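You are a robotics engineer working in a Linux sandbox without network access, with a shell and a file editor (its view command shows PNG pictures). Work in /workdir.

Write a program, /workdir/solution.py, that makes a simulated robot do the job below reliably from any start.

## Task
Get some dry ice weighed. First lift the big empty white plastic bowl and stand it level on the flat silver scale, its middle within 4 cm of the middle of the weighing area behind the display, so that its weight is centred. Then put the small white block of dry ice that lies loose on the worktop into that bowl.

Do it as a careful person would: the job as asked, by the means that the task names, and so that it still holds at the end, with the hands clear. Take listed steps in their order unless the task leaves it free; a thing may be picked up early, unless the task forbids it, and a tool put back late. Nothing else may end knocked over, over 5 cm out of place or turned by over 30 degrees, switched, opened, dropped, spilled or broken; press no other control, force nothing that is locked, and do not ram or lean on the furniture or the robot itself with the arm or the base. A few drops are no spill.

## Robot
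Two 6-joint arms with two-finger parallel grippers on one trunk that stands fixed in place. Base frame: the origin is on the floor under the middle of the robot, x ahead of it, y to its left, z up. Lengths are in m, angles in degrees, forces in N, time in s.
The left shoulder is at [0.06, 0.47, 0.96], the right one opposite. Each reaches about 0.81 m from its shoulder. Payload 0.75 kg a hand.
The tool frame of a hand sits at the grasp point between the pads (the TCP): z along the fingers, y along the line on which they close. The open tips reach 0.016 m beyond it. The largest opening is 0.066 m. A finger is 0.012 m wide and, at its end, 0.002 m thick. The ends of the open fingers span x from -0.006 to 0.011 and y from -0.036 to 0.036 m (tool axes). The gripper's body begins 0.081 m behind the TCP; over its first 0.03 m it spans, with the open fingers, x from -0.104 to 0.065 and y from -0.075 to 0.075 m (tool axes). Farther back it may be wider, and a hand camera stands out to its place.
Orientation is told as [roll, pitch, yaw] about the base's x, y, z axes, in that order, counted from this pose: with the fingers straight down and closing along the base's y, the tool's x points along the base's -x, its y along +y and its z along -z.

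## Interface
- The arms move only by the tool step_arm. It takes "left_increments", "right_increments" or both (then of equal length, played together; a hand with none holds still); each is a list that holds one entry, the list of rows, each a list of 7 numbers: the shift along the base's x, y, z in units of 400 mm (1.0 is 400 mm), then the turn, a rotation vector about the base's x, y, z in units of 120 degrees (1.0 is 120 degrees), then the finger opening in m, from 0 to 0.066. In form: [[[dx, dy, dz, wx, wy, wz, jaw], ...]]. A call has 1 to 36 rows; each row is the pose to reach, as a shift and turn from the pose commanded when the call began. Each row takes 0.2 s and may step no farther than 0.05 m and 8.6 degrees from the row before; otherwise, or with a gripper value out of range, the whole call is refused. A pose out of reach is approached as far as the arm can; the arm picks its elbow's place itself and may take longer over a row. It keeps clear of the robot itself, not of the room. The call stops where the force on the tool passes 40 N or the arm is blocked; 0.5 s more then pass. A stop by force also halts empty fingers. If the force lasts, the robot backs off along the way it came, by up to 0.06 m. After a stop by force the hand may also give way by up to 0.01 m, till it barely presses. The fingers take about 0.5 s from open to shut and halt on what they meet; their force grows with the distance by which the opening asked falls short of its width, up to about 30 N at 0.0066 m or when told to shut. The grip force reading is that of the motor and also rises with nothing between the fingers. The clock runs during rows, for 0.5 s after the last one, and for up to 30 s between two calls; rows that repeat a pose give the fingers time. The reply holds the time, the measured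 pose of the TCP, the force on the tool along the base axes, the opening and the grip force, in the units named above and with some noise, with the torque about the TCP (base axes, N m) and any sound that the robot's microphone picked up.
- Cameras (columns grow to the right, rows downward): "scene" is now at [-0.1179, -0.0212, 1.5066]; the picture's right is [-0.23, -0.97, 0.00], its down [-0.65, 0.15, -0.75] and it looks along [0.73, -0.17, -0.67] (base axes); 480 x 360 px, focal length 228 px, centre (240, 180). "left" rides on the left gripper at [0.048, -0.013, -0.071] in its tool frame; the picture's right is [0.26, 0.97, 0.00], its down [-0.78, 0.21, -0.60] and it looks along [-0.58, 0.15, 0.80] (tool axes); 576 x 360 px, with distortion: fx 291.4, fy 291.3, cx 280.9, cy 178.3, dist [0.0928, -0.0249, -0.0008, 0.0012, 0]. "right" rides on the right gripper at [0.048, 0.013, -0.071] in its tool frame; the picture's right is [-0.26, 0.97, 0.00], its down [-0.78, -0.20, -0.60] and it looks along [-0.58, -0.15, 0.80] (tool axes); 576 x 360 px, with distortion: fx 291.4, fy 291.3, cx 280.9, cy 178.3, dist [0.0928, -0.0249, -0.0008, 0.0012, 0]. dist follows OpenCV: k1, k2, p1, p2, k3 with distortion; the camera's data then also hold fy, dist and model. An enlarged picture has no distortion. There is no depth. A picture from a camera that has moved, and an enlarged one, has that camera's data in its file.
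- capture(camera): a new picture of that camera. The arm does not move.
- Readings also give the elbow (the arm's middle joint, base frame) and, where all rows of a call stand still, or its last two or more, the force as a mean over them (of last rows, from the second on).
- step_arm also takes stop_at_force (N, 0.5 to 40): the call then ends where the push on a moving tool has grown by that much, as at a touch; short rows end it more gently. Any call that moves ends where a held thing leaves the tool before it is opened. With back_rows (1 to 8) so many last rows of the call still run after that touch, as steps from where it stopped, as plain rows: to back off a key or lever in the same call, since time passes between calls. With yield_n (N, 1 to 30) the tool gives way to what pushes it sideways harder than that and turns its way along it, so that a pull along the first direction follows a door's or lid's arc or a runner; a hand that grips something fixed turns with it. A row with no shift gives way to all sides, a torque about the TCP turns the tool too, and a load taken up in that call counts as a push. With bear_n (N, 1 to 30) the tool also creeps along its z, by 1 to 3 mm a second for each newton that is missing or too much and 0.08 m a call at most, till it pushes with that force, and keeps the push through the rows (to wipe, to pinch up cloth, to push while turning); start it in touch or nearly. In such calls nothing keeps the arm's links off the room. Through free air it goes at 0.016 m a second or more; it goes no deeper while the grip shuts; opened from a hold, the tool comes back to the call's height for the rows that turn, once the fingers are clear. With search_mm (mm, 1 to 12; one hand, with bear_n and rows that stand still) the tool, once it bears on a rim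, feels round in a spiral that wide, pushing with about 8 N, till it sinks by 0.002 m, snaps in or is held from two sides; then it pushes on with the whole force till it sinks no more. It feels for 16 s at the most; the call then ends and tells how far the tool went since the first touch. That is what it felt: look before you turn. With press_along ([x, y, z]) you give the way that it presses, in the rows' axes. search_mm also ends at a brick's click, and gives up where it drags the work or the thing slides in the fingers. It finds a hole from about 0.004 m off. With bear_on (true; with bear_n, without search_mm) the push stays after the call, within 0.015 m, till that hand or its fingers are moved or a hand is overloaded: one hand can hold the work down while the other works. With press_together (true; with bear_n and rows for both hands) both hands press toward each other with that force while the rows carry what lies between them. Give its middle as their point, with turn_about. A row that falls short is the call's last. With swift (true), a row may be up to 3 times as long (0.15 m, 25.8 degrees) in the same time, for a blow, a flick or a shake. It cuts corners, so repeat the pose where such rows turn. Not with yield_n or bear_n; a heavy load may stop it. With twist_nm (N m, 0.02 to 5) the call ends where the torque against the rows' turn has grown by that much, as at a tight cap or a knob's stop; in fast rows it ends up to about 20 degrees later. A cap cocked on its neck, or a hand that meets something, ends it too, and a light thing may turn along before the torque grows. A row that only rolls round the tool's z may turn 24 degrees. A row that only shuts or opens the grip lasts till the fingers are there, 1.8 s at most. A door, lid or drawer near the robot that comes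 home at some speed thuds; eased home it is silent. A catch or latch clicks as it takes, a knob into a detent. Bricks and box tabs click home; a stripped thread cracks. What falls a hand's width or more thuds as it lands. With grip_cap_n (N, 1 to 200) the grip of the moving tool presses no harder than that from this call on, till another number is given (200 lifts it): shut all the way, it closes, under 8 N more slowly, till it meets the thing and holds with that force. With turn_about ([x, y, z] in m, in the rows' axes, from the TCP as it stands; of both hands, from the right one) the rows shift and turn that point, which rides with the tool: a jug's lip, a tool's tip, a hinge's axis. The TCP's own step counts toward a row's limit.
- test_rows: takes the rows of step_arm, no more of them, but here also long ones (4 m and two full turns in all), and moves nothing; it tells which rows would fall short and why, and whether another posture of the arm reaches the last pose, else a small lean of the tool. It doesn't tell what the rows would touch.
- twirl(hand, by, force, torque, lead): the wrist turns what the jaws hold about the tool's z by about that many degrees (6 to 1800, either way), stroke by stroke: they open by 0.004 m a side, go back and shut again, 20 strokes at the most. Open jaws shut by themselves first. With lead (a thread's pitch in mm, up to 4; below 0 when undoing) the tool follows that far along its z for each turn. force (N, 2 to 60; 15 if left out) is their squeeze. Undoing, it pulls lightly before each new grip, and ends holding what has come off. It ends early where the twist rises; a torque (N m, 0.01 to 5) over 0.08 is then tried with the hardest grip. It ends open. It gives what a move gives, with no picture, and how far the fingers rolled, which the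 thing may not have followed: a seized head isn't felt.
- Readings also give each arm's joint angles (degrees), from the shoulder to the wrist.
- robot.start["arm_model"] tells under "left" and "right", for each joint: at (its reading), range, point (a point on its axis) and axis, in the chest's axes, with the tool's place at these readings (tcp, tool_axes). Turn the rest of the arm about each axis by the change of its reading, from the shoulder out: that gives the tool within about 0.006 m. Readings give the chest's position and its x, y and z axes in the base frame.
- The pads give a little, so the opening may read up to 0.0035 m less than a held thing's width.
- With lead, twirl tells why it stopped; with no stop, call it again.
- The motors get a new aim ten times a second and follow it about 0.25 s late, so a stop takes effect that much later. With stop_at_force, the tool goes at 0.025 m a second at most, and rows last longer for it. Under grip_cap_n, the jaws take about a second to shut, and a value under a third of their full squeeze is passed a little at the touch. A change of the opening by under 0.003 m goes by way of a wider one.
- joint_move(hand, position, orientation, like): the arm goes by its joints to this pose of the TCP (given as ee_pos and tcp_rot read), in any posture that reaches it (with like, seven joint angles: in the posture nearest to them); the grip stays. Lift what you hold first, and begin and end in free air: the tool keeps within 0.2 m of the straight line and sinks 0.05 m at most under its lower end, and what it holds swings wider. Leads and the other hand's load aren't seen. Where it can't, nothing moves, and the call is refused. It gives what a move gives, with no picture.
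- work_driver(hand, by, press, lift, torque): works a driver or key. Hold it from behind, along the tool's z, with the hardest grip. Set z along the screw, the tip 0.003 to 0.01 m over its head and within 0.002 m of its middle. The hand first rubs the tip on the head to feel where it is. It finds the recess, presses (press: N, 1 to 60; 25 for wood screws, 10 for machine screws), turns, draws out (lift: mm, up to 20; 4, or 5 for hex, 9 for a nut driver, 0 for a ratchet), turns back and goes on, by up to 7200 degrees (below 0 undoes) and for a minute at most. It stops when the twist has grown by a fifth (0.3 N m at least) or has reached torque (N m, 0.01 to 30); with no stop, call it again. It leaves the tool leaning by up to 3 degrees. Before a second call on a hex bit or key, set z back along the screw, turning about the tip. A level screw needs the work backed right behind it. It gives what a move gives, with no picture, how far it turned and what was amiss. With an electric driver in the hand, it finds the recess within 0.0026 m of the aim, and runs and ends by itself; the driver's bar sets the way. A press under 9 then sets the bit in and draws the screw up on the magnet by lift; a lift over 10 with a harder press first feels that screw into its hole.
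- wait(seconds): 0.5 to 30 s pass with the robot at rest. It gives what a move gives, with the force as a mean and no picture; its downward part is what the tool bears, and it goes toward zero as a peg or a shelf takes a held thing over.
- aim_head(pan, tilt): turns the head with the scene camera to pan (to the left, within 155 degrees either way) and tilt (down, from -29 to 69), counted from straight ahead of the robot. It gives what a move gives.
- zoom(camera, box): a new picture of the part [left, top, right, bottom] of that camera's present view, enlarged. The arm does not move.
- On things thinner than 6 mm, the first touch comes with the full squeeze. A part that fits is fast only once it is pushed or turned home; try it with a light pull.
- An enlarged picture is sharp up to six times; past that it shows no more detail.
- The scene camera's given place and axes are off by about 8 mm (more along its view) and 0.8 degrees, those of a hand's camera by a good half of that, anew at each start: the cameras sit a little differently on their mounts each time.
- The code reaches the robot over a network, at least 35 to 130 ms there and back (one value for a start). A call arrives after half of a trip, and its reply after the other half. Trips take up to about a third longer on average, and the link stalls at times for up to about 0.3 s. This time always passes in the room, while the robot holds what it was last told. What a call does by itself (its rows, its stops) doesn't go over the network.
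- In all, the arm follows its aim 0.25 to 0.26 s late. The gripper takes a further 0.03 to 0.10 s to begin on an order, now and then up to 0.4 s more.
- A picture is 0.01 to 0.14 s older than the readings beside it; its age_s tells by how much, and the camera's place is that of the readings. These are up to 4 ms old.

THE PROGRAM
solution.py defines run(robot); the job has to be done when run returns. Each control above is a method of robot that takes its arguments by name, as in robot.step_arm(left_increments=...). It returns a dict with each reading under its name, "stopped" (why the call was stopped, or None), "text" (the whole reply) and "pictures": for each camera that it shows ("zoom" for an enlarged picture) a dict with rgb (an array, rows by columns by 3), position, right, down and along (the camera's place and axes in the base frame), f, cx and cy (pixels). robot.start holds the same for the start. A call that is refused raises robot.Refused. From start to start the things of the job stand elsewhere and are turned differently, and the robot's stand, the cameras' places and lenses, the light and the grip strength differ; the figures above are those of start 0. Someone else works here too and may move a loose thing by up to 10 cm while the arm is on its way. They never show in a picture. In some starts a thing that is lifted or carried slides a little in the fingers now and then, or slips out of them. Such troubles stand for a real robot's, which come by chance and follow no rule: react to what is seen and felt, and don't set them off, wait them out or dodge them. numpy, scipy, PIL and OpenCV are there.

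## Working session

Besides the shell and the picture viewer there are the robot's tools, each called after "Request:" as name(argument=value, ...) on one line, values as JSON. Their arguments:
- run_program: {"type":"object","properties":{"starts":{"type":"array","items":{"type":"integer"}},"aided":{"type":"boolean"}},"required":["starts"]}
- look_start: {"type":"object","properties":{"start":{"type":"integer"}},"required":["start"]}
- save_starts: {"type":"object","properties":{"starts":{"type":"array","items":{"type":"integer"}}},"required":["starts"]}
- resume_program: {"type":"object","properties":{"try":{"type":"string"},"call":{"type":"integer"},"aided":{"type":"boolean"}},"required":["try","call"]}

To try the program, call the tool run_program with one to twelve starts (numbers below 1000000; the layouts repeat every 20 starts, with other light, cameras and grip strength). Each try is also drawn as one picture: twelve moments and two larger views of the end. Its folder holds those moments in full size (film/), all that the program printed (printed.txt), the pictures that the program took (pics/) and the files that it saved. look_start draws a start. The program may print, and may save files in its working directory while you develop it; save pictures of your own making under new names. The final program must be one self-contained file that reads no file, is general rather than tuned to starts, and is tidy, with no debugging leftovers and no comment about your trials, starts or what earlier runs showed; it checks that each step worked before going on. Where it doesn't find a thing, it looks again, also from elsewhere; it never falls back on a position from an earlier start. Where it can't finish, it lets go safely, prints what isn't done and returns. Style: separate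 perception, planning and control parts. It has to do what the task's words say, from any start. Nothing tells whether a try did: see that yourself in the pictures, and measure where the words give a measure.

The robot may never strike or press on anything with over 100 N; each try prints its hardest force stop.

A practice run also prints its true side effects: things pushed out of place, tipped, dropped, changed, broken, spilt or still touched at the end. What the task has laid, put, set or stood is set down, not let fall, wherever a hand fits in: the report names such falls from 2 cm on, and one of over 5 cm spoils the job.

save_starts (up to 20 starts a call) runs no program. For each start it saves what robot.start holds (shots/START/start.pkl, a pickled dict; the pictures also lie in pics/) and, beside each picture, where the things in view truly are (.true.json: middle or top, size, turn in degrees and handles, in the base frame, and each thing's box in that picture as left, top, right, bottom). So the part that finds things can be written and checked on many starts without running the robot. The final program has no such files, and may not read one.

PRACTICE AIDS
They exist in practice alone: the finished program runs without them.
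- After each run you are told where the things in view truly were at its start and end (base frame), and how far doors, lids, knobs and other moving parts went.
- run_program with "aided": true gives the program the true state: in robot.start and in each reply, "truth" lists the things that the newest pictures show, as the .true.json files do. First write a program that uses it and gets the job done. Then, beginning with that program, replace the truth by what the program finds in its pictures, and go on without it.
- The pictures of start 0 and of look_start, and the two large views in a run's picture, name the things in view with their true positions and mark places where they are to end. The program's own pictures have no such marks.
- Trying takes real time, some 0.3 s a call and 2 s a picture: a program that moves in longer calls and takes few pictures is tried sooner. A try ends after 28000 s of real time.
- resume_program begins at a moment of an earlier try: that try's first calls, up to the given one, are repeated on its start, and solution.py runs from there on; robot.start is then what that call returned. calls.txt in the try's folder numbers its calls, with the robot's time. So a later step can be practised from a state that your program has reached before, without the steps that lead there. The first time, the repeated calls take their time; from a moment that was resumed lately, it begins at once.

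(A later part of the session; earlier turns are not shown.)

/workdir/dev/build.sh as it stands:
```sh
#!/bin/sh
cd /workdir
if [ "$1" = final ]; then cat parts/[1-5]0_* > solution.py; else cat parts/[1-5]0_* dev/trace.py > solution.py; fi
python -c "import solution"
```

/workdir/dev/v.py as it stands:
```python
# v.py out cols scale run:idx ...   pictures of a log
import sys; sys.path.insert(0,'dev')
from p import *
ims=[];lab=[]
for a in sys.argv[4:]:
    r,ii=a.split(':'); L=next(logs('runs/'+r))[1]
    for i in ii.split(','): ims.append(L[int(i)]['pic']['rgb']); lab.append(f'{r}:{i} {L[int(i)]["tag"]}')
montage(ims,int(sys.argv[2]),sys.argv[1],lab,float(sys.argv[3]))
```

Request:
run_program(starts=[112,120,124,126,128,129,130,131,132,136], aided=true)

```text
start 112: the program ran to its end; ended at 90 s after 73 calls; force stops 0; side effects: none; picture: runs/018_start112/film.png
truly, at the start (base frame, m): cooling bowl middle [0.408, -0.281, 0.935], turned -90.0 degrees; digital scale pan top [0.351, -0.022, 0.919], turned 0.0 degrees; dry ice lump middle [0.383, 0.112, 0.911], turned 84.0 degrees; heat dial middle [0.458, -0.284, 1.134], turned to 0.0 degrees (shut 0.0, open 270.0); stir dial middle [0.466, -0.351, 1.134], turned to 0.0 degrees (shut 0.0, open 270.0); glass stopper middle [0.401, -0.433, 1.042], turned -102.0 degrees; hotplate power switch middle [0.528, -0.204, 1.101], turned to -11.0 degrees (shut -11.0, open 11.0); left hotplate stirrer middle [0.58, -0.286, 1.124], turned -83.0 degrees; glass stopper middle [0.504, -0.097, 1.075], turned 110.0 degrees; side-arm flask middle [0.422, -0.457, 0.978], turned -102.0 degrees; pink jack knob middle [0.556, -0.287, 0.991], turned to -0.9 degrees (shut 0.0, open 360.0); digital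 scale tare button middle [0.406, -0.126, 0.919], slid to -0.0 (shut 0.0, open 0.002); left hotplate cord middle [0.419, -0.183, 0.891]; jack crossbar middle [0.567, -0.286, 0.991], slid to -0.0 (shut -0.2, open 0.2); cork ring middle [0.393, -0.46, 0.915], turned -90.0 degrees; glass stopper middle [0.387, -0.557, 1.004], turned -156.0 degrees
truly, at the end (base frame, m): cooling bowl middle [0.339, -0.022, 0.955], turned -46.0 degrees; digital scale pan top [0.351, -0.022, 0.919], turned 0.0 degrees; dry ice lump middle [0.328, -0.026, 0.934], turned -17.0 degrees; glass stopper middle [0.401, -0.433, 1.042], turned -102.0 degrees; joint clip middle [0.397, -0.433, 1.039], turned -102.0 degrees; glass stopper middle [0.387, -0.557, 1.004], turned -156.0 degrees; stir dial middle [0.466, -0.351, 1.134], turned to 0.0 degrees (shut 0.0, open 270.0); side-arm flask middle [0.422, -0.457, 0.978], turned -102.0 degrees; heat dial middle [0.458, -0.284, 1.134], turned to 0.0 degrees (shut 0.0, open 270.0); side-arm flask middle [0.398, -0.573, 0.947], turned -156.0 degrees; cork ring middle [0.393, -0.46, 0.915], turned -90.0 degrees; flask stopcock middle [0.416, -0.551, 0.937], turned to 0.0 degrees (shut 0.0, open 90.0); flask stopcock middle [0.46, -0.475, 0.948], turned to 0.0 degrees (shut 0.0, open 90.0); cork ring middle [0.369, -0.594, 0.915], turned -90.0 degrees; heat dial middle [0.47, -0.645, 1.08], turned to 0.0 degrees (shut 0.0, open 270.0); hotplate power switch middle [0.551, -0.577, 1.047], turned to -11.0 degrees (shut -11.0, open 11.0)
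truly, parts that move: heat dial turns from 0 (shut) to 270 (open) degrees: 0 at the start, 0 to 0 on the way, 0 at the end; stir dial turns from 0 (shut) to 270 (open) degrees: 0 at the start, 0 to 0 on the way, 0 at the end; hotplate power switch turns from -11 (shut) to 11 (open) degrees: -11 at the start, -11 to -11 on the way, -11 at the end; pink jack knob turns from 0 (shut) to 360 (open) degrees: -0.9 at the start, -0.9 to -0.9 on the way, -0.9 at the end; digital scale tare button slides from 0 (shut) to 2 (open) mm: -0 at the start, -0 to -0 on the way, -0 at the end; jack crossbar slides from -200 (shut) to 200 (open) mm: -0 at the start, -0 to -0 on the way, -0 at the end; stir dial turns from 0 (shut) to 270 (open) degrees: 0 at the start, 0 to 0 on the way, 0 at the end; heat dial turns from 0 (shut) to 270 (open) degrees: 0 at the start, 0 to 0 on the way, 0 at the end
Done: the bowl stands centred on the scale, with the dry ice in it.

start 120: the program ran to its end; ended at 87 s after 72 calls; force stops 0; side effects: none; picture: runs/018_start120/film.png
truly, at the start (base frame, m): cooling bowl middle [0.458, -0.231, 0.935], turned -90.0 degrees; digital scale pan top [0.401, 0.028, 0.919], turned 0.0 degrees; dry ice lump middle [0.364, 0.224, 0.911], turned 33.0 degrees; heat dial middle [0.508, -0.234, 1.134], turned to 0.0 degrees (shut 0.0, open 270.0); glass stopper middle [0.451, -0.383, 1.042], turned -102.0 degrees; joint clip middle [0.447, -0.383, 1.039], turned -102.0 degrees; hotplate power switch middle [0.578, -0.154, 1.101], turned to -11.0 degrees (shut -11.0, open 11.0); glass stopper middle [0.554, -0.047, 1.075], turned 110.0 degrees; joint clip middle [0.558, -0.046, 1.071], turned 110.0 degrees; left hotplate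 cord middle [0.469, -0.133, 0.891]; digital scale middle [0.401, 0.01, 0.91], turned 0.0 degrees; side-arm flask middle [0.472, -0.407, 0.978], turned -102.0 degrees; left hotplate stirrer middle [0.63, -0.236, 1.124], turned -83.0 degrees; round flask middle [0.553, -0.042, 0.994], turned 110.0 degrees; pink jack knob middle [0.606, -0.237, 0.991], turned to -0.9 degrees (shut 0.0, open 360.0); jack crossbar middle [0.617, -0.236, 0.991], slid to -0.0 (shut -0.2, open 0.2)
truly, at the end (base frame, m): cooling bowl middle [0.391, 0.028, 0.955], turned -47.0 degrees; digital scale pan top [0.401, 0.028, 0.919], turned 0.0 degrees; dry ice lump middle [0.389, 0.026, 0.934], turned 92.0 degrees; glass stopper middle [0.451, -0.383, 1.042], turned -102.0 degrees; joint clip middle [0.447, -0.383, 1.039], turned -102.0 degrees; glass stopper middle [0.437, -0.507, 1.004], turned -156.0 degrees; side-arm flask middle [0.472, -0.407, 0.978], turned -102.0 degrees; side-arm flask middle [0.448, -0.523, 0.947], turned -156.0 degrees; stir dial middle [0.516, -0.301, 1.134], turned to 0.0 degrees (shut 0.0, open 270.0); cork ring middle [0.443, -0.41, 0.915], turned -90.0 degrees; cork ring middle [0.419, -0.544, 0.915], turned -90.0 degrees; flask stopcock middle [0.466, -0.501, 0.937], turned to 0.0 degrees (shut 0.0, open 90.0); heat dial middle [0.508, -0.234, 1.134], turned to 0.0 degrees (shut 0.0, open 270.0); heat dial middle [0.52, -0.595, 1.08], turned to 0.0 degrees (shut 0.0, open 270.0); flask stopcock middle [0.51, -0.425, 0.948], turned to 0.0 degrees (shut 0.0, open 90.0); stir dial middle [0.518, -0.663, 1.08], turned to 0.0 degrees (shut 0.0, open 270.0)
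truly, parts that move: heat dial turns from 0 (shut) to 270 (open) degrees: 0 at the start, 0 to 0 on the way, 0 at the end; hotplate power switch turns from -11 (shut) to 11 (open) degrees: -11 at the start, -11 to -11 on the way, -11 at the end; pink jack knob turns from 0 (shut) to 360 (open) degrees: -0.9 at the start, -0.9 to -0.9 on the way, -0.9 at the end; jack crossbar slides from -200 (shut) to 200 (open) mm: -0 at the start, -0 to -0 on the way, -0 at the end; flask stopcock turns from 0 (shut) to 90 (open) degrees: 0 at the start, 0 to 0 on the way, 0 at the end; heat dial turns from 0 (shut) to 270 (open) degrees: 0 at the start, 0 to 0 on the way, 0 at the end; heat dial turns from 0 (shut) to 270 (open) degrees: 0 at the start, 0 to 0 on the way, 0 at the end; stir dial turns from 0 (shut) to 270 (open) degrees: 0 at the start, 0 to 0 on the way, 0 at the end
Done: the bowl stands centred on the scale, with the dry ice in it.

start 124: the program ran to its end; ended at 85 s after 77 calls; force stops 0; side effects: none; picture: runs/018_start124/film.png
truly, at the start (base frame, m): cooling bowl middle [0.458, -0.281, 0.935], turned -90.0 degrees; digital scale pan top [0.401, -0.022, 0.919], turned 0.0 degrees; dry ice lump middle [0.432, 0.177, 0.911], turned 50.0 degrees; glass stopper middle [0.554, -0.098, 1.075], turned 110.0 degrees; joint clip middle [0.558, -0.096, 1.071], turned 110.0 degrees; digital scale tare button middle [0.456, -0.126, 0.919], slid to -0.0 (shut 0.0, open 0.002); digital scale middle [0.401, -0.04, 0.91], turned 0.0 degrees; glass stopper middle [0.451, -0.433, 1.042], turned -102.0 degrees; left hotplate cord middle [0.469, -0.183, 0.891]; round flask middle [0.553, -0.092, 0.994], turned 110.0 degrees;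 left hotplate stirrer middle [0.63, -0.286, 1.124], turned -83.0 degrees; pink jack knob middle [0.606, -0.288, 0.991], turned to -0.9 degrees (shut 0.0, open 360.0); cork ring middle [0.553, -0.09, 0.915], turned -90.0 degrees; side-arm flask middle [0.472, -0.457, 0.978], turned -102.0 degrees; jack crossbar middle [0.617, -0.286, 0.991], slid to -0.0 (shut -0.2, open 0.2); left hotplate plug middle [0.268, -0.095, 0.786], turned -90.0 degrees
truly, at the end (base frame, m): cooling bowl middle [0.384, -0.021, 0.955], turned -44.0 degrees; digital scale pan top [0.401, -0.022, 0.919], turned 0.0 degrees; dry ice lump middle [0.376, -0.016, 0.935], turned 92.0 degrees; glass stopper middle [0.451, -0.433, 1.042], turned -102.0 degrees; joint clip middle [0.447, -0.433, 1.039], turned -102.0 degrees; glass stopper middle [0.437, -0.557, 1.004], turned -156.0 degrees; stir dial middle [0.516, -0.351, 1.134], turned to 0.0 degrees (shut 0.0, open 270.0); side-arm flask middle [0.472, -0.457, 0.978], turned -102.0 degrees; heat dial middle [0.508, -0.284, 1.134], turned to 0.0 degrees (shut 0.0, open 270.0); side-arm flask middle [0.448, -0.573, 0.947], turned -156.0 degrees; cork ring middle [0.443, -0.461, 0.915], turned -90.0 degrees; flask stopcock middle [0.466, -0.551, 0.937], turned to 0.0 degrees (shut 0.0, open 90.0); cork ring middle [0.419, -0.594, 0.915], turned -90.0 degrees; flask stopcock middle [0.509, -0.475, 0.948], turned to 0.0 degrees (shut 0.0, open 90.0); heat dial middle [0.52, -0.645, 1.08], turned to 0.0 degrees (shut 0.0, open 270.0); nitrogen valve middle [0.257, 0.41, 0.752], turned to 0.0 degrees (shut 0.0, open 180.0)
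truly, parts that move: digital scale tare button slides from 0 (shut) to 2 (open) mm: -0 at the start, -0 to -0 on the way, -0 at the end; pink jack knob turns from 0 (shut) to 360 (open) degrees: -0.9 at the start, -0.9 to -0.9 on the way, -0.9 at the end; jack crossbar slides from -200 (shut) to 200 (open) mm: -0 at the start, -0 to -0 on the way, -0 at the end; flask stopcock turns from 0 (shut) to 90 (open) degrees: 0 at the start, 0 to 0 on the way, 0 at the end; flask stopcock turns from 0 (shut) to 90 (open) degrees: 0 at the start, 0 to 0 on the way, 0 at the end; stir dial turns from 0 (shut) to 270 (open) degrees: 0 at the start, 0 to 0 on the way, 0 at the end; nitrogen valve turns from 0 (shut) to 180 (open) degrees: 0 at the start, 0 to 0 on the way, 0 at the end; hotplate power switch turns from -11 (shut) to 11 (open) degrees: -11 at the start, -11 to -11 on the way, -11 at the end
Done: the bowl stands centred on the scale, with the dry ice in it.

start 126: the program ran to its end; ended at 86 s after 77 calls; force stops 0; side effects: none; picture: runs/018_start126/film.png
truly, at the start (base frame, m): cooling bowl middle [0.508, -0.281, 0.935], turned -90.0 degrees; digital scale pan top [0.451, -0.022, 0.919], turned 0.0 degrees; dry ice lump middle [0.499, 0.215, 0.911], turned 16.0 degrees; digital scale middle [0.451, -0.04, 0.91], turned 0.0 degrees; digital scale tare button middle [0.506, -0.126, 0.919], slid to -0.0 (shut 0.0, open 0.002); stir dial middle [0.566, -0.351, 1.134], turned to 0.0 degrees (shut 0.0, open 270.0); glass stopper middle [0.604, -0.098, 1.075], turned 110.0 degrees; joint clip middle [0.608, -0.096, 1.071], turned 110.0 degrees; left hotplate cord middle [0.519, -0.183, 0.891]; glass stopper middle [0.501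, -0.433, 1.042], turned -102.0 degrees; joint clip middle [0.497, -0.433, 1.039], turned -102.0 degrees; round flask middle [0.603, -0.092, 0.994], turned 110.0 degrees; left hotplate plug middle [0.318, -0.095, 0.786], turned -90.0 degrees; cork ring middle [0.603, -0.09, 0.915], turned -90.0 degrees; left hotplate stirrer middle [0.68, -0.286, 1.124], turned -83.0 degrees; side-arm flask middle [0.522, -0.457, 0.978], turned -102.0 degrees
truly, at the end (base frame, m): cooling bowl middle [0.449, -0.02, 0.955], turned -47.0 degrees; digital scale pan top [0.451, -0.022, 0.919], turned 0.0 degrees; dry ice lump middle [0.442, -0.015, 0.934], turned 92.0 degrees; glass stopper middle [0.501, -0.433, 1.042], turned -102.0 degrees; joint clip middle [0.497, -0.433, 1.039], turned -102.0 degrees; glass stopper middle [0.487, -0.557, 1.004], turned -156.0 degrees; side-arm flask middle [0.522, -0.457, 0.978], turned -102.0 degrees; stir dial middle [0.566, -0.351, 1.134], turned to 0.0 degrees (shut 0.0, open 270.0); heat dial middle [0.558, -0.284, 1.134], turned to 0.0 degrees (shut 0.0, open 270.0); side-arm flask middle [0.498, -0.573, 0.947], turned -156.0 degrees; cork ring middle [0.493, -0.461, 0.915], turned -90.0 degrees; cork ring middle [0.469, -0.594, 0.915], turned -90.0 degrees; flask stopcock middle [0.516, -0.551, 0.937], turned to 0.0 degrees (shut 0.0, open 90.0); flask stopcock middle [0.559, -0.475, 0.948], turned to 0.0 degrees (shut 0.0, open 90.0); heat dial middle [0.57, -0.645, 1.08], turned to 0.0 degrees (shut 0.0, open 270.0); nitrogen valve middle [0.307, 0.41, 0.752], turned to 0.0 degrees (shut 0.0, open 180.0)
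truly, parts that move: digital scale tare button slides from 0 (shut) to 2 (open) mm: -0 at the start, -0 to -0 on the way, -0 at the end; stir dial turns from 0 (shut) to 270 (open) degrees: 0 at the start, 0 to 0 on the way, 0 at the end; flask stopcock turns from 0 (shut) to 90 (open) degrees: 0 at the start, 0 to 0 on the way, 0 at the end; nitrogen valve turns from 0 (shut) to 180 (open) degrees: 0 at the start, 0 to 0 on the way, 0 at the end; water valve turns from 0 (shut) to 180 (open) degrees: 0 at the start, 0 to 0 on the way, 0 at the end; heat dial turns from 0 (shut) to 270 (open) degrees: 0 at the start, 0 to 0 on the way, 0 at the end; heat dial turns from 0 (shut) to 270 (open) degrees: 0 at the start, 0 to 0 on the way, 0 at the end; heat dial turns from 0 (shut) to 270 (open) degrees: 0 at the start, 0 to 0 on the way, 0 at the end
Done: the bowl stands centred on the scale, with the dry ice in it.

start 128: the program ran to its end; ended at 115 s after 91 calls; force stops 0; side effects: none; picture: runs/018_start128/film.png
truly, at the start (base frame, m): cooling bowl middle [0.408, -0.281, 0.935], turned -90.0 degrees; digital scale pan top [0.351, -0.022, 0.919], turned 0.0 degrees; dry ice lump middle [0.474, 0.05, 0.911], turned -103.0 degrees; heat dial middle [0.458, -0.284, 1.134], turned to 0.0 degrees (shut 0.0, open 270.0); stir dial middle [0.466, -0.351, 1.134], turned to 0.0 degrees (shut 0.0, open 270.0); hotplate power switch middle [0.528, -0.204, 1.101], turned to -11.0 degrees (shut -11.0, open 11.0); glass stopper middle [0.401, -0.433, 1.042], turned -102.0 degrees; joint clip middle [0.397, -0.433, 1.039], turned -102.0 degrees; glass stopper middle [0.504, -0.097, 1.075], turned 110.0 degrees; joint clip middle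 [0.508, -0.096, 1.071], turned 110.0 degrees; left hotplate cord middle [0.419, -0.183, 0.891]; left hotplate stirrer middle [0.58, -0.286, 1.124], turned -83.0 degrees; digital scale middle [0.351, -0.04, 0.91], turned 0.0 degrees; round flask middle [0.503, -0.092, 0.994], turned 110.0 degrees; side-arm flask middle [0.422, -0.457, 0.978], turned -102.0 degrees; pink jack knob middle [0.556, -0.287, 0.991], turned to -0.9 degrees (shut 0.0, open 360.0)
truly, at the end (base frame, m): cooling bowl middle [0.336, -0.024, 0.955], turned -45.0 degrees; digital scale pan top [0.351, -0.022, 0.919], turned 0.0 degrees; dry ice lump middle [0.337, -0.025, 0.934], turned -137.0 degrees; glass stopper middle [0.401, -0.433, 1.042], turned -102.0 degrees; joint clip middle [0.397, -0.433, 1.039], turned -102.0 degrees; glass stopper middle [0.387, -0.557, 1.004], turned -156.0 degrees; stir dial middle [0.466, -0.351, 1.134], turned to 0.0 degrees (shut 0.0, open 270.0); side-arm flask middle [0.422, -0.457, 0.978], turned -102.0 degrees; heat dial middle [0.458, -0.284, 1.134], turned to 0.0 degrees (shut 0.0, open 270.0); side-arm flask middle [0.398, -0.573, 0.947], turned -156.0 degrees; cork ring middle [0.393, -0.46, 0.915], turned -90.0 degrees; flask stopcock middle [0.416, -0.551, 0.937], turned to 0.0 degrees (shut 0.0, open 90.0); flask stopcock middle [0.46, -0.475, 0.948], turned to 0.0 degrees (shut 0.0, open 90.0); cork ring middle [0.369, -0.594, 0.915], turned -90.0 degrees; heat dial middle [0.47, -0.645, 1.08], turned to 0.0 degrees (shut 0.0, open 270.0); hotplate power switch middle [0.551, -0.577, 1.047], turned to -11.0 degrees (shut -11.0, open 11.0)
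truly, parts that move: heat dial turns from 0 (shut) to 270 (open) degrees: 0 at the start, 0 to 0 on the way, 0 at the end; stir dial turns from 0 (shut) to 270 (open) degrees: 0 at the start, 0 to 0 on the way, 0 at the end; hotplate power switch turns from -11 (shut) to 11 (open) degrees: -11 at the start, -11 to -11 on the way, -11 at the end; pink jack knob turns from 0 (shut) to 360 (open) degrees: -0.9 at the start, -0.9 to -0.9 on the way, -0.9 at the end; heat dial turns from 0 (shut) to 270 (open) degrees: 0 at the start, 0 to 0 on the way, 0 at the end; flask stopcock turns from 0 (shut) to 90 (open) degrees: 0 at the start, 0 to 0 on the way, 0 at the end; heat dial turns from 0 (shut) to 270 (open) degrees: 0 at the start, 0 to 0 on the way, 0 at the end; hotplate power switch turns from -11 (shut) to 11 (open) degrees: -11 at the start, -11 to -11 on the way, -11 at the end
Done: the bowl stands centred on the scale, with the dry ice in it.

start 129: the program ran to its end; ended at 86 s after 70 calls; force stops 0; side effects: none; picture: runs/018_start129/film.png
truly, at the start (base frame, m): cooling bowl middle [0.458, -0.231, 0.935], turned -90.0 degrees; digital scale pan top [0.401, 0.028, 0.919], turned 0.0 degrees; dry ice lump middle [0.475, 0.251, 0.911], turned 165.0 degrees; glass stopper middle [0.451, -0.383, 1.042], turned -102.0 degrees; joint clip middle [0.447, -0.383, 1.039], turned -102.0 degrees; glass stopper middle [0.554, -0.048, 1.075], turned 110.0 degrees; digital scale middle [0.401, 0.01, 0.91], turned 0.0 degrees; joint clip middle [0.558, -0.046, 1.071], turned 110.0 degrees; digital scale tare button middle [0.456, -0.076, 0.919], slid to -0.0 (shut 0.0, open 0.002); left hotplate cord middle [0.469, -0.133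, 0.891]; round flask middle [0.553, -0.042, 0.994], turned 110.0 degrees; left hotplate stirrer middle [0.63, -0.236, 1.124], turned -83.0 degrees; side-arm flask middle [0.472, -0.407, 0.978], turned -102.0 degrees; pink jack knob middle [0.606, -0.238, 0.991], turned to -0.9 degrees (shut 0.0, open 360.0); jack crossbar middle [0.617, -0.236, 0.991], slid to -0.0 (shut -0.2, open 0.2); cork ring middle [0.443, -0.411, 0.915], turned -90.0 degrees
truly, at the end (base frame, m): cooling bowl middle [0.39, 0.031, 0.955], turned -45.0 degrees; digital scale pan top [0.401, 0.028, 0.919], turned 0.0 degrees; dry ice lump middle [0.402, 0.025, 0.934], turned 127.0 degrees; glass stopper middle [0.451, -0.383, 1.042], turned -102.0 degrees; joint clip middle [0.447, -0.383, 1.039], turned -102.0 degrees; glass stopper middle [0.437, -0.507, 1.004], turned -156.0 degrees; side-arm flask middle [0.472, -0.407, 0.978], turned -102.0 degrees; side-arm flask middle [0.448, -0.523, 0.947], turned -156.0 degrees; stir dial middle [0.516, -0.301, 1.134], turned to 0.0 degrees (shut 0.0, open 270.0); cork ring middle [0.443, -0.411, 0.915], turned -90.0 degrees; cork ring middle [0.419, -0.544, 0.915], turned -90.0 degrees; heat dial middle [0.508, -0.234, 1.134], turned to 0.0 degrees (shut 0.0, open 270.0); flask stopcock middle [0.466, -0.501, 0.937], turned to 0.0 degrees (shut 0.0, open 90.0); heat dial middle [0.52, -0.595, 1.08], turned to 0.0 degrees (shut 0.0, open 270.0); flask stopcock middle [0.509, -0.425, 0.948], turned to 0.0 degrees (shut 0.0, open 90.0); stir dial middle [0.518, -0.663, 1.08], turned to 0.0 degrees (shut 0.0, open 270.0)
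truly, parts that move: digital scale tare button slides from 0 (shut) to 2 (open) mm: -0 at the start, -0 to -0 on the way, -0 at the end; pink jack knob turns from 0 (shut) to 360 (open) degrees: -0.9 at the start, -0.9 to -0.9 on the way, -0.9 at the end; jack crossbar slides from -200 (shut) to 200 (open) mm: -0 at the start, -0 to -0 on the way, -0 at the end; flask stopcock turns from 0 (shut) to 90 (open) degrees: 0 at the start, 0 to 0 on the way, 0 at the end; stir dial turns from 0 (shut) to 270 (open) degrees: 0 at the start, 0 to 0 on the way, 0 at the end; nitrogen valve turns from 0 (shut) to 180 (open) degrees: 0 at the start, 0 to 0 on the way, 0 at the end; gold jack knob turns from 0 (shut) to 360 (open) degrees: -0.9 at the start, -0.9 to -0.9 on the way, -0.9 at the end; stir dial turns from 0 (shut) to 270 (open) degrees: 0 at the start, 0 to 0 on the way, 0 at the end
Done: the bowl stands centred on the scale, with the dry ice in it.

start 130: the program ran to its end; ended at 127 s after 98 calls; force stops 0; side effects: none; picture: runs/018_start130/film.png
truly, at the start (base frame, m): cooling bowl middle [0.508, -0.231, 0.935], turned -90.0 degrees; digital scale pan top [0.451, 0.028, 0.919], turned 0.0 degrees; dry ice lump middle [0.587, 0.101, 0.911], turned 99.0 degrees; digital scale middle [0.451, 0.01, 0.91], turned 0.0 degrees; digital scale tare button middle [0.506, -0.076, 0.919], slid to -0.0 (shut 0.0, open 0.002); glass stopper middle [0.604, -0.048, 1.075], turned 110.0 degrees; joint clip middle [0.608, -0.046, 1.071], turned 110.0 degrees; glass stopper middle [0.501, -0.383, 1.042], turned -102.0 degrees; joint clip middle [0.497, -0.383, 1.039], turned -102.0 degrees; left hotplate cord middle [0.519, -0.133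, 0.891]; left hotplate plug middle [0.318, -0.045, 0.786], turned -90.0 degrees; round flask middle [0.603, -0.042, 0.994], turned 110.0 degrees; side-arm flask middle [0.522, -0.407, 0.978], turned -102.0 degrees; cork ring middle [0.603, -0.04, 0.915], turned -90.0 degrees; cork ring middle [0.493, -0.411, 0.915], turned -90.0 degrees; left hotplate stirrer middle [0.68, -0.236, 1.124], turned -83.0 degrees
truly, at the end (base frame, m): cooling bowl middle [0.446, 0.031, 0.955], turned -43.0 degrees; digital scale pan top [0.451, 0.028, 0.919], turned 0.0 degrees; dry ice lump middle [0.458, 0.009, 0.934], turned 140.0 degrees; glass stopper middle [0.501, -0.383, 1.042], turned -102.0 degrees; joint clip middle [0.497, -0.383, 1.039], turned -102.0 degrees; glass stopper middle [0.487, -0.507, 1.004], turned -156.0 degrees; side-arm flask middle [0.522, -0.407, 0.978], turned -102.0 degrees; side-arm flask middle [0.498, -0.523, 0.947], turned -156.0 degrees; stir dial middle [0.566, -0.301, 1.134], turned to 0.0 degrees (shut 0.0, open 270.0); cork ring middle [0.469, -0.544, 0.915], turned -90.0 degrees; cork ring middle [0.493, -0.411, 0.915], turned -90.0 degrees; flask stopcock middle [0.516, -0.501, 0.937], turned to 0.0 degrees (shut 0.0, open 90.0); heat dial middle [0.57, -0.595, 1.08], turned to 0.0 degrees (shut 0.0, open 270.0); heat dial middle [0.558, -0.234, 1.134], turned to 0.0 degrees (shut 0.0, open 270.0); flask stopcock middle [0.559, -0.425, 0.948], turned to 0.0 degrees (shut 0.0, open 90.0); nitrogen valve middle [0.307, 0.46, 0.752], turned to 0.0 degrees (shut 0.0, open 180.0)
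truly, parts that move: digital scale tare button slides from 0 (shut) to 2 (open) mm: -0 at the start, -0 to -0 on the way, -0 at the end; nitrogen valve turns from 0 (shut) to 180 (open) degrees: 0 at the start, 0 to 0 on the way, 0 at the end; flask stopcock turns from 0 (shut) to 90 (open) degrees: 0 at the start, 0 to 0 on the way, 0 at the end; heat dial turns from 0 (shut) to 270 (open) degrees: 0 at the start, 0 to 0 on the way, 0 at the end; stir dial turns from 0 (shut) to 270 (open) degrees: 0 at the start, 0 to 0 on the way, 0 at the end; stir dial turns from 0 (shut) to 270 (open) degrees: 0 at the start, 0 to 0 on the way, 0 at the end; heat dial turns from 0 (shut) to 270 (open) degrees: 0 at the start, 0 to 0 on the way, 0 at the end; heat dial turns from 0 (shut) to 270 (open) degrees: 0 at the start, 0 to 0 on the way, 0 at the end
Done: the bowl stands centred on the scale, with the dry ice in it.

start 131: the program ran to its end; ended at 117 s after 99 calls; force stops 0; side effects: none; picture: runs/018_start131/film.png
truly, at the start (base frame, m): cooling bowl middle [0.408, -0.081, 0.935], turned -90.0 degrees; digital scale pan top [0.351, 0.178, 0.919], turned 0.0 degrees; dry ice lump middle [0.493, 0.289, 0.911], turned -14.0 degrees; heat dial middle [0.458, -0.084, 1.134], turned to 0.0 degrees (shut 0.0, open 270.0); stir dial middle [0.466, -0.151, 1.134], turned to 0.0 degrees (shut 0.0, open 270.0); glass stopper middle [0.401, -0.233, 1.042], turned -102.0 degrees; joint clip middle [0.397, -0.233, 1.039], turned -102.0 degrees; glass stopper middle [0.504, 0.103, 1.075], turned 110.0 degrees; digital scale middle [0.351, 0.16, 0.91], turned 0.0 degrees; hotplate power switch middle [0.528, -0.004, 1.101], turned to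 -11.0 degrees (shut -11.0, open 11.0); joint clip middle [0.508, 0.104, 1.071], turned 110.0 degrees; digital scale tare button middle [0.406, 0.074, 0.919], slid to -0.0 (shut 0.0, open 0.002); side-arm flask middle [0.422, -0.257, 0.978], turned -102.0 degrees; left hotplate stirrer middle [0.58, -0.086, 1.124], turned -83.0 degrees; round flask middle [0.503, 0.108, 0.994], turned 110.0 degrees; left hotplate cord middle [0.419, 0.017, 0.891]
truly, at the end (base frame, m): cooling bowl middle [0.345, 0.174, 0.955], turned -88.0 degrees; digital scale pan top [0.351, 0.178, 0.919], turned 0.0 degrees; dry ice lump middle [0.353, 0.173, 0.934], turned -58.0 degrees; glass stopper middle [0.387, -0.357, 1.004], turned -156.0 degrees; heat dial middle [0.47, -0.445, 1.08], turned to 0.0 degrees (shut 0.0, open 270.0); stir dial middle [0.468, -0.513, 1.08], turned to 0.0 degrees (shut 0.0, open 270.0); side-arm flask middle [0.398, -0.373, 0.947], turned -156.0 degrees; cork ring middle [0.369, -0.394, 0.915], turned -90.0 degrees; glass stopper middle [0.401, -0.233, 1.042], turned -102.0 degrees; flask stopcock middle [0.416, -0.351, 0.937], turned to 0.0 degrees (shut 0.0, open 90.0); side-arm flask middle [0.422, -0.257, 0.978], turned -102.0 degrees; gold jack knob middle [0.495, -0.455, 0.964], turned to -0.9 degrees (shut 0.0, open 360.0); jack crossbar middle [0.507, -0.456, 0.964], slid to -0.0 (shut -0.2, open 0.2); cork ring middle [0.393, -0.26, 0.915], turned -90.0 degrees; red wash bottle cap middle [0.462, -0.72, 1.046], turned -132.0 degrees; stir dial middle [0.466, -0.151, 1.134], turned to 0.0 degrees (shut 0.0, open 270.0)
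truly, parts that move: heat dial turns from 0 (shut) to 270 (open) degrees: 0 at the start, 0 to 0 on the way, 0 at the end; stir dial turns from 0 (shut) to 270 (open) degrees: 0 at the start, 0 to 0 on the way, 0 at the end; hotplate power switch turns from -11 (shut) to 11 (open) degrees: -11 at the start, -11 to -11 on the way, -11 at the end; digital scale tare button slides from 0 (shut) to 2 (open) mm: -0 at the start, -0 to -0 on the way, -0 at the end; pink jack knob turns from 0 (shut) to 360 (open) degrees: -0.9 at the start, -0.9 to -0.9 on the way, -0.9 at the end; flask stopcock turns from 0 (shut) to 90 (open) degrees: 0 at the start, 0 to 0 on the way, 0 at the end; gold jack knob turns from 0 (shut) to 360 (open) degrees: -0.9 at the start, -0.9 to -0.9 on the way, -0.9 at the end; jack crossbar slides from -200 (shut) to 200 (open) mm: -0 at the start, -0 to -0 on the way, -0 at the end
Done: the bowl stands centred on the scale, with the dry ice in it.

start 132: the program ran to its end; ended at 83 s after 69 calls; force stops 0; side effects: none; picture: runs/018_start132/film.png
truly, at the start (base frame, m): cooling bowl middle [0.408, -0.281, 0.935], turned -90.0 degrees; digital scale pan top [0.351, -0.022, 0.919], turned 0.0 degrees; dry ice lump middle [0.383, 0.112, 0.911], turned 84.0 degrees; heat dial middle [0.458, -0.284, 1.134], turned to 0.0 degrees (shut 0.0, open 270.0); stir dial middle [0.466, -0.351, 1.134], turned to 0.0 degrees (shut 0.0, open 270.0); glass stopper middle [0.401, -0.433, 1.042], turned -102.0 degrees; side-arm flask middle [0.422, -0.457, 0.978], turned -102.0 degrees; left hotplate stirrer middle [0.58, -0.286, 1.124], turned -83.0 degrees; glass stopper middle [0.504, -0.097, 1.075], turned 110.0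 degrees; pink jack knob middle [0.556, -0.287, 0.991], turned to -0.9 degrees (shut 0.0, open 360.0); digital scale tare button middle [0.406, -0.126, 0.919], slid to -0.0 (shut 0.0, open 0.002); cork ring middle [0.393, -0.46, 0.915], turned -90.0 degrees; left hotplate cord middle [0.419, -0.183, 0.891]; glass stopper middle [0.387, -0.557, 1.004], turned -156.0 degrees; jack crossbar middle [0.567, -0.286, 0.991], slid to -0.0 (shut -0.2, open 0.2); round flask middle [0.503, -0.092, 0.994], turned 110.0 degrees
truly, at the end (base frame, m): cooling bowl middle [0.34, -0.021, 0.955], turned -47.0 degrees; digital scale pan top [0.351, -0.022, 0.919], turned 0.0 degrees; dry ice lump middle [0.333, -0.021, 0.934], turned -19.0 degrees; glass stopper middle [0.401, -0.433, 1.042], turned -102.0 degrees; joint clip middle [0.397, -0.433, 1.039], turned -102.0 degrees; glass stopper middle [0.387, -0.557, 1.004], turned -156.0 degrees; stir dial middle [0.466, -0.351, 1.134], turned to 0.0 degrees (shut 0.0, open 270.0); side-arm flask middle [0.422, -0.457, 0.978], turned -102.0 degrees; heat dial middle [0.458, -0.284, 1.134], turned to 0.0 degrees (shut 0.0, open 270.0); side-arm flask middle [0.398, -0.573, 0.947], turned -156.0 degrees; cork ring middle [0.393, -0.46, 0.915], turned -90.0 degrees; flask stopcock middle [0.416, -0.551, 0.937], turned to 0.0 degrees (shut 0.0, open 90.0); flask stopcock middle [0.46, -0.475, 0.948], turned to 0.0 degrees (shut 0.0, open 90.0); cork ring middle [0.369, -0.594, 0.915], turned -90.0 degrees; heat dial middle [0.47, -0.645, 1.08], turned to 0.0 degrees (shut 0.0, open 270.0); hotplate power switch middle [0.551, -0.577, 1.047], turned to -11.0 degrees (shut -11.0, open 11.0)
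truly, parts that move: heat dial turns from 0 (shut) to 270 (open) degrees: 0 at the start, 0 to 0 on the way, 0 at the end; stir dial turns from 0 (shut) to 270 (open) degrees: 0 at the start, 0 to 0 on the way, 0 at the end; pink jack knob turns from 0 (shut) to 360 (open) degrees: -0.9 at the start, -0.9 to -0.9 on the way, -0.9 at the end; digital scale tare button slides from 0 (shut) to 2 (open) mm: -0 at the start, -0 to -0 on the way, -0 at the end; jack crossbar slides from -200 (shut) to 200 (open) mm: -0 at the start, -0 to -0 on the way, -0 at the end; stir dial turns from 0 (shut) to 270 (open) degrees: 0 at the start, 0 to 0 on the way, 0 at the end; heat dial turns from 0 (shut) to 270 (open) degrees: 0 at the start, 0 to 0 on the way, 0 at the end; flask stopcock turns from 0 (shut) to 90 (open) degrees: 0 at the start, 0 to 0 on the way, 0 at the end
Done: the bowl stands centred on the scale, with the dry ice in it.

start 136: the program ran to its end; ended at 84 s after 74 calls; force stops 0; side effects: none; picture: runs/018_start136/film.png
truly, at the start (base frame, m): cooling bowl middle [0.408, -0.281, 0.935], turned -90.0 degrees; digital scale pan top [0.351, -0.022, 0.919], turned 0.0 degrees; dry ice lump middle [0.332, 0.112, 0.911], turned -108.0 degrees; heat dial middle [0.458, -0.284, 1.134], turned to 0.0 degrees (shut 0.0, open 270.0); hotplate power switch middle [0.528, -0.204, 1.101], turned to -11.0 degrees (shut -11.0, open 11.0); glass stopper middle [0.401, -0.433, 1.042], turned -102.0 degrees; joint clip middle [0.397, -0.433, 1.039], turned -102.0 degrees; glass stopper middle [0.504, -0.097, 1.075], turned 110.0 degrees; joint clip middle [0.508, -0.096, 1.071], turned 110.0 degrees; digital scale tare button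 middle [0.406, -0.126, 0.919], slid to -0.0 (shut 0.0, open 0.002); left hotplate cord middle [0.419, -0.183, 0.891]; digital scale middle [0.351, -0.04, 0.91], turned 0.0 degrees; left hotplate stirrer middle [0.58, -0.286, 1.124], turned -83.0 degrees; round flask middle [0.503, -0.092, 0.994], turned 110.0 degrees; side-arm flask middle [0.422, -0.457, 0.978], turned -102.0 degrees; pink jack knob middle [0.556, -0.287, 0.991], turned to -0.9 degrees (shut 0.0, open 360.0)
truly, at the end (base frame, m): cooling bowl middle [0.342, -0.022, 0.955], turned -47.0 degrees; digital scale pan top [0.351, -0.022, 0.919], turned 0.0 degrees; dry ice lump middle [0.342, -0.024, 0.934], turned -174.0 degrees; glass stopper middle [0.401, -0.433, 1.042], turned -102.0 degrees; joint clip middle [0.397, -0.433, 1.039], turned -102.0 degrees; stir dial middle [0.466, -0.351, 1.134], turned to 0.0 degrees (shut 0.0, open 270.0); glass stopper middle [0.387, -0.557, 1.004], turned -156.0 degrees; side-arm flask middle [0.422, -0.457, 0.978], turned -102.0 degrees; heat dial middle [0.458, -0.284, 1.134], turned to 0.0 degrees (shut 0.0, open 270.0); side-arm flask middle [0.398, -0.573, 0.947], turned -156.0 degrees; cork ring middle [0.393, -0.46, 0.915], turned -90.0 degrees; flask stopcock middle [0.416, -0.551, 0.937], turned to 0.0 degrees (shut 0.0, open 90.0); flask stopcock middle [0.46, -0.475, 0.948], turned to 0.0 degrees (shut 0.0, open 90.0); cork ring middle [0.369, -0.594, 0.915], turned -90.0 degrees; heat dial middle [0.47, -0.645, 1.08], turned to 0.0 degrees (shut 0.0, open 270.0); hotplate power switch middle [0.551, -0.577, 1.047], turned to -11.0 degrees (shut -11.0, open 11.0)
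truly, parts that move: heat dial turns from 0 (shut) to 270 (open) degrees: 0 at the start, 0 to 0 on the way, 0 at the end; hotplate power switch turns from -11 (shut) to 11 (open) degrees: -11 at the start, -11 to -11 on the way, -11 at the end; digital scale tare button slides from 0 (shut) to 2 (open) mm: -0 at the start, -0 to -0 on the way, -0 at the end; pink jack knob turns from 0 (shut) to 360 (open) degrees: -0.9 at the start, -0.9 to -0.9 on the way, -0.9 at the end; flask stopcock turns from 0 (shut) to 90 (open) degrees: 0 at the start, 0 to 0 on the way, 0 at the end; gold jack knob turns from 0 (shut) to 360 (open) degrees: -0.9 at the start, -0.9 to -0.9 on the way, -0.9 at the end; stir dial turns from 0 (shut) to 270 (open) degrees: 0 at the start, 0 to 0 on the way, 0 at the end; jack crossbar slides from -200 (shut) to 200 (open) mm: -0 at the start, -0 to -0 on the way, -0 at the end
Done: the bowl stands centred on the scale, with the dry ice in it.
```

```bash
cd /workdir && python dev/near.py 'runs/018*'
```

```text
112 gb4 gi1 | falls b4 i1 | tilt 9 | F 28@63set_down Fz 14@66set_down |
120 gb5 gi0 | falls b5 i3 | tilt 6 | F 31@62set_down Fz 10@43travel |
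124 gb4 gi1 | falls b4 i-1 | tilt 4 | F 36@69set_down Fz 16@70set_down |
126 gb19 gi0 | falls b0 i6 | tilt 12 | F 25@68set_down Fz 10@2travel |
128 gi2 gb4 gi1 | falls i0 b1 i3 | tilt 5 | F 27@82set_down Fz 9@2travel |
129 gb5 gi3 | falls b1 i2 | tilt 3 | F 29@60set_down Fz 10@2travel |
130 gi4 gb9 gi1 | falls i0 b2 i0 | tilt 6 | F 31@88set_down Fz 14@91set_down |
131 gi2 gb5 gi1 | falls i0 b1 i4 | tilt 7 | F 22@42 Fz 8@1travel |
132 gb3 gi1 | falls b2 i2 | tilt 3 | F 26@61set_down Fz 10@62set_down |
136 gb8 gi2 | falls b0 i13 | tilt 6 | F 32@64set_down Fz 10@70travel |
```

```bash
cd /workdir && grep -v "match_\| pic " runs/018_start126/trace.txt | sed -n '8,30p' | cut -c1-170; python dev/v.py /tmp/a.png 2 0.9 018_start126:4,6,7,8
```

```text
   plan_ice_pick IcePlan(left q0 p0 r0 cl 31)
   is_ice_in_the_way False
   plan_bowl BowlPlan(right ['P([501, -287, 939] yaw 0 tilt 0.0)', 'P([439, -28, 939] yaw 45 tilt 0.0)'] n7)
8 travel r 12.2 [0.3742, -0.2906, 1.0226] [-28.0, -0.6, 90.2] F [1.2, 0.2, 6.3] w 0.066 0.1 ([0.508, -0.281, 0.935], 0) ([0.499, 0.215, 0.911], 0) 
   bowl_from_hand P([511, -290, 902] yaw 0 tilt 4.0)
   bowl_near P([502, -287, 900] yaw 0 tilt 0.0)
11  r 13.7 [0.4021, -0.2833, 0.9769] [-28.6, 4.1, 90.4] F [-6.3, -3.1, 1.4] w 0.0519 0.1 ([0.508, -0.281, 0.935], 0) ([0.499, 0.215, 0.911], 0) 
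   bowl_from_hand P([505, -286, 901] yaw 0 tilt 4.1)
13  r 15.8 [0.4336, -0.2808, 0.943] [-31.3, 3.6, 89.8] F [0.7, 1.1, 6.3] w 0.0519 0.0 ([0.508, -0.281, 0.935], 0) ([0.499, 0.215, 0.911], 0) 
14  r 16.7 [0.43, -0.2831, 0.9368] [-30.8, 3.9, 90.2] F [4.3, 4.9, 3.3] w 0.0519 0.1 ([0.508, -0.281, 0.935], 0) ([0.499, 0.215, 0.911], 0) 
15  r 17.5 [0.4294, -0.2838, 0.9359] [-30.7, 3.9, 89.8] F [0.6, -1.1, -0.8] w 0.0519 0.0 ([0.508, -0.281, 0.935], 0) ([0.499, 0.215, 0.911], 0) 
16 grasp r 18.8 [0.4293, -0.2837, 0.9358] [-30.7, 3.8, 89.7] F [0.8, -0.8, 0.0] w 0.0104 30.3 ([0.507, -0.286, 0.953], 12) ([0.499, 0.215, 0.911], 0) 
17  r 20.0 [0.4265, -0.2864, 0.9634] [-29.4, 4.8, 89.6] F [1.0, -0.8, -10.4] w 0.0104 30.0 ([0.505, -0.288, 0.979], 11) ([0.499, 0.215, 0.911], 0) 
18  r 20.8 [0.4303, -0.2825, 0.9738] [-30.4, 4.0, 89.9] F [0.9, -1.0, -10.3] w 0.0104 30.0 ([0.509, -0.284, 0.991], 12) ([0.499, 0.215, 0.911], 0) 
   held_bowl P([505, -289, 958] yaw 0 tilt 11.4)
20  r 21.8 [0.4296, -0.2795, 0.9856] [-21.2, 1.7, 90.4] F [-12.0, -6.1, -6.0] w 0.0104 29.6 ([0.511, -0.281, 0.99], 3) ([0.499, 0.215, 0.911], 0) 
21  r 22.6 [0.4319, -0.2802, 0.9719] [-18.6, 3.1, 90.5] F [-12.9, -7.6, -6.4] w 0.0104 29.5 ([0.514, -0.281, 0.973], 0) ([0.499, 0.215, 0.911], 0) 
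   held_bowl P([499, -282, 944] yaw -0 tilt 2.6)
   scale_near P([448, -46, 900] yaw 89 tilt 0.0)
24  r 23.9 [0.403, -0.2632, 0.9619] [-15.2, 3.8, 97.9] F [13.8, 8.5, -1.5] w 0.0104 30.9 ([0.484, -0.253, 0.958], 3) ([0.499, 0.215, 0.911], 0) 
25  r 24.6 [0.3968, -0.261, 0.9703] [-16.0, 3.5, 98.3] F [14.1, 9.2, -0.5] w 0.0104 30.4 ([0.478, -0.25, 0.968], 2) ([0.499, 0.215, 0.911], 0) 
   held_bowl P([463, -250, 936] yaw 8 tilt 2.3)
   scale_near P([448, -46, 900] yaw 89 tilt 0.0)
```

View /tmp/a.png

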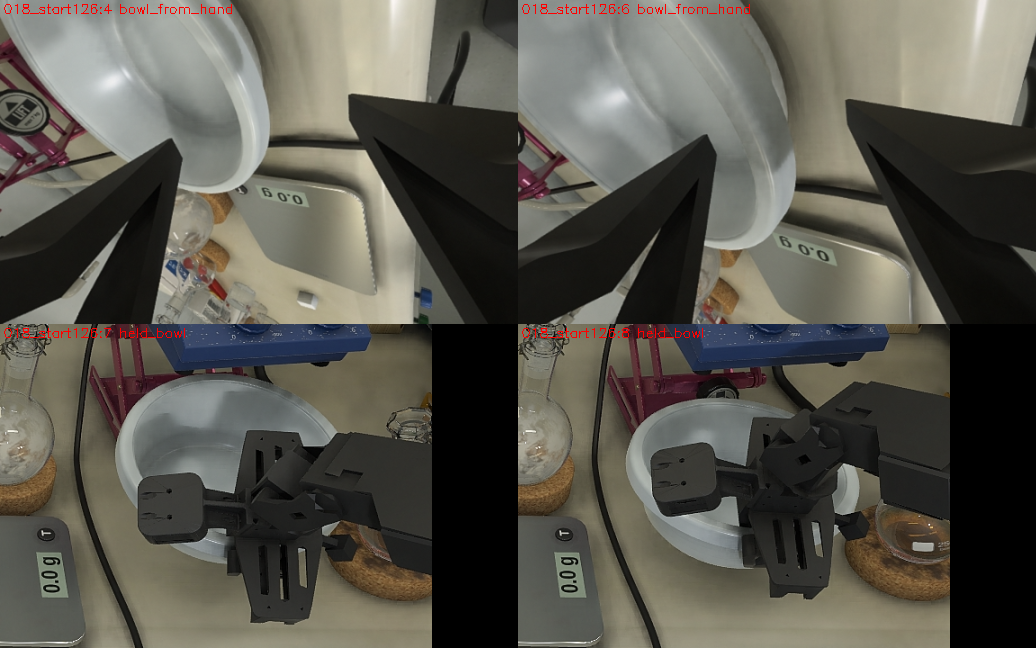

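```bash
cd /workdir && dev/build.sh final && wc -l solution.py && awk 'length>120' solution.py | head && python -c "import ast;ast.parse(open('solution.py').read())" && grep -n -i -E "truth|trace|debug|open\(|imwrite|np\.save|pickle|start [0-9]|trial" solution.py | head -20
```

```text
1417 solution.py
```

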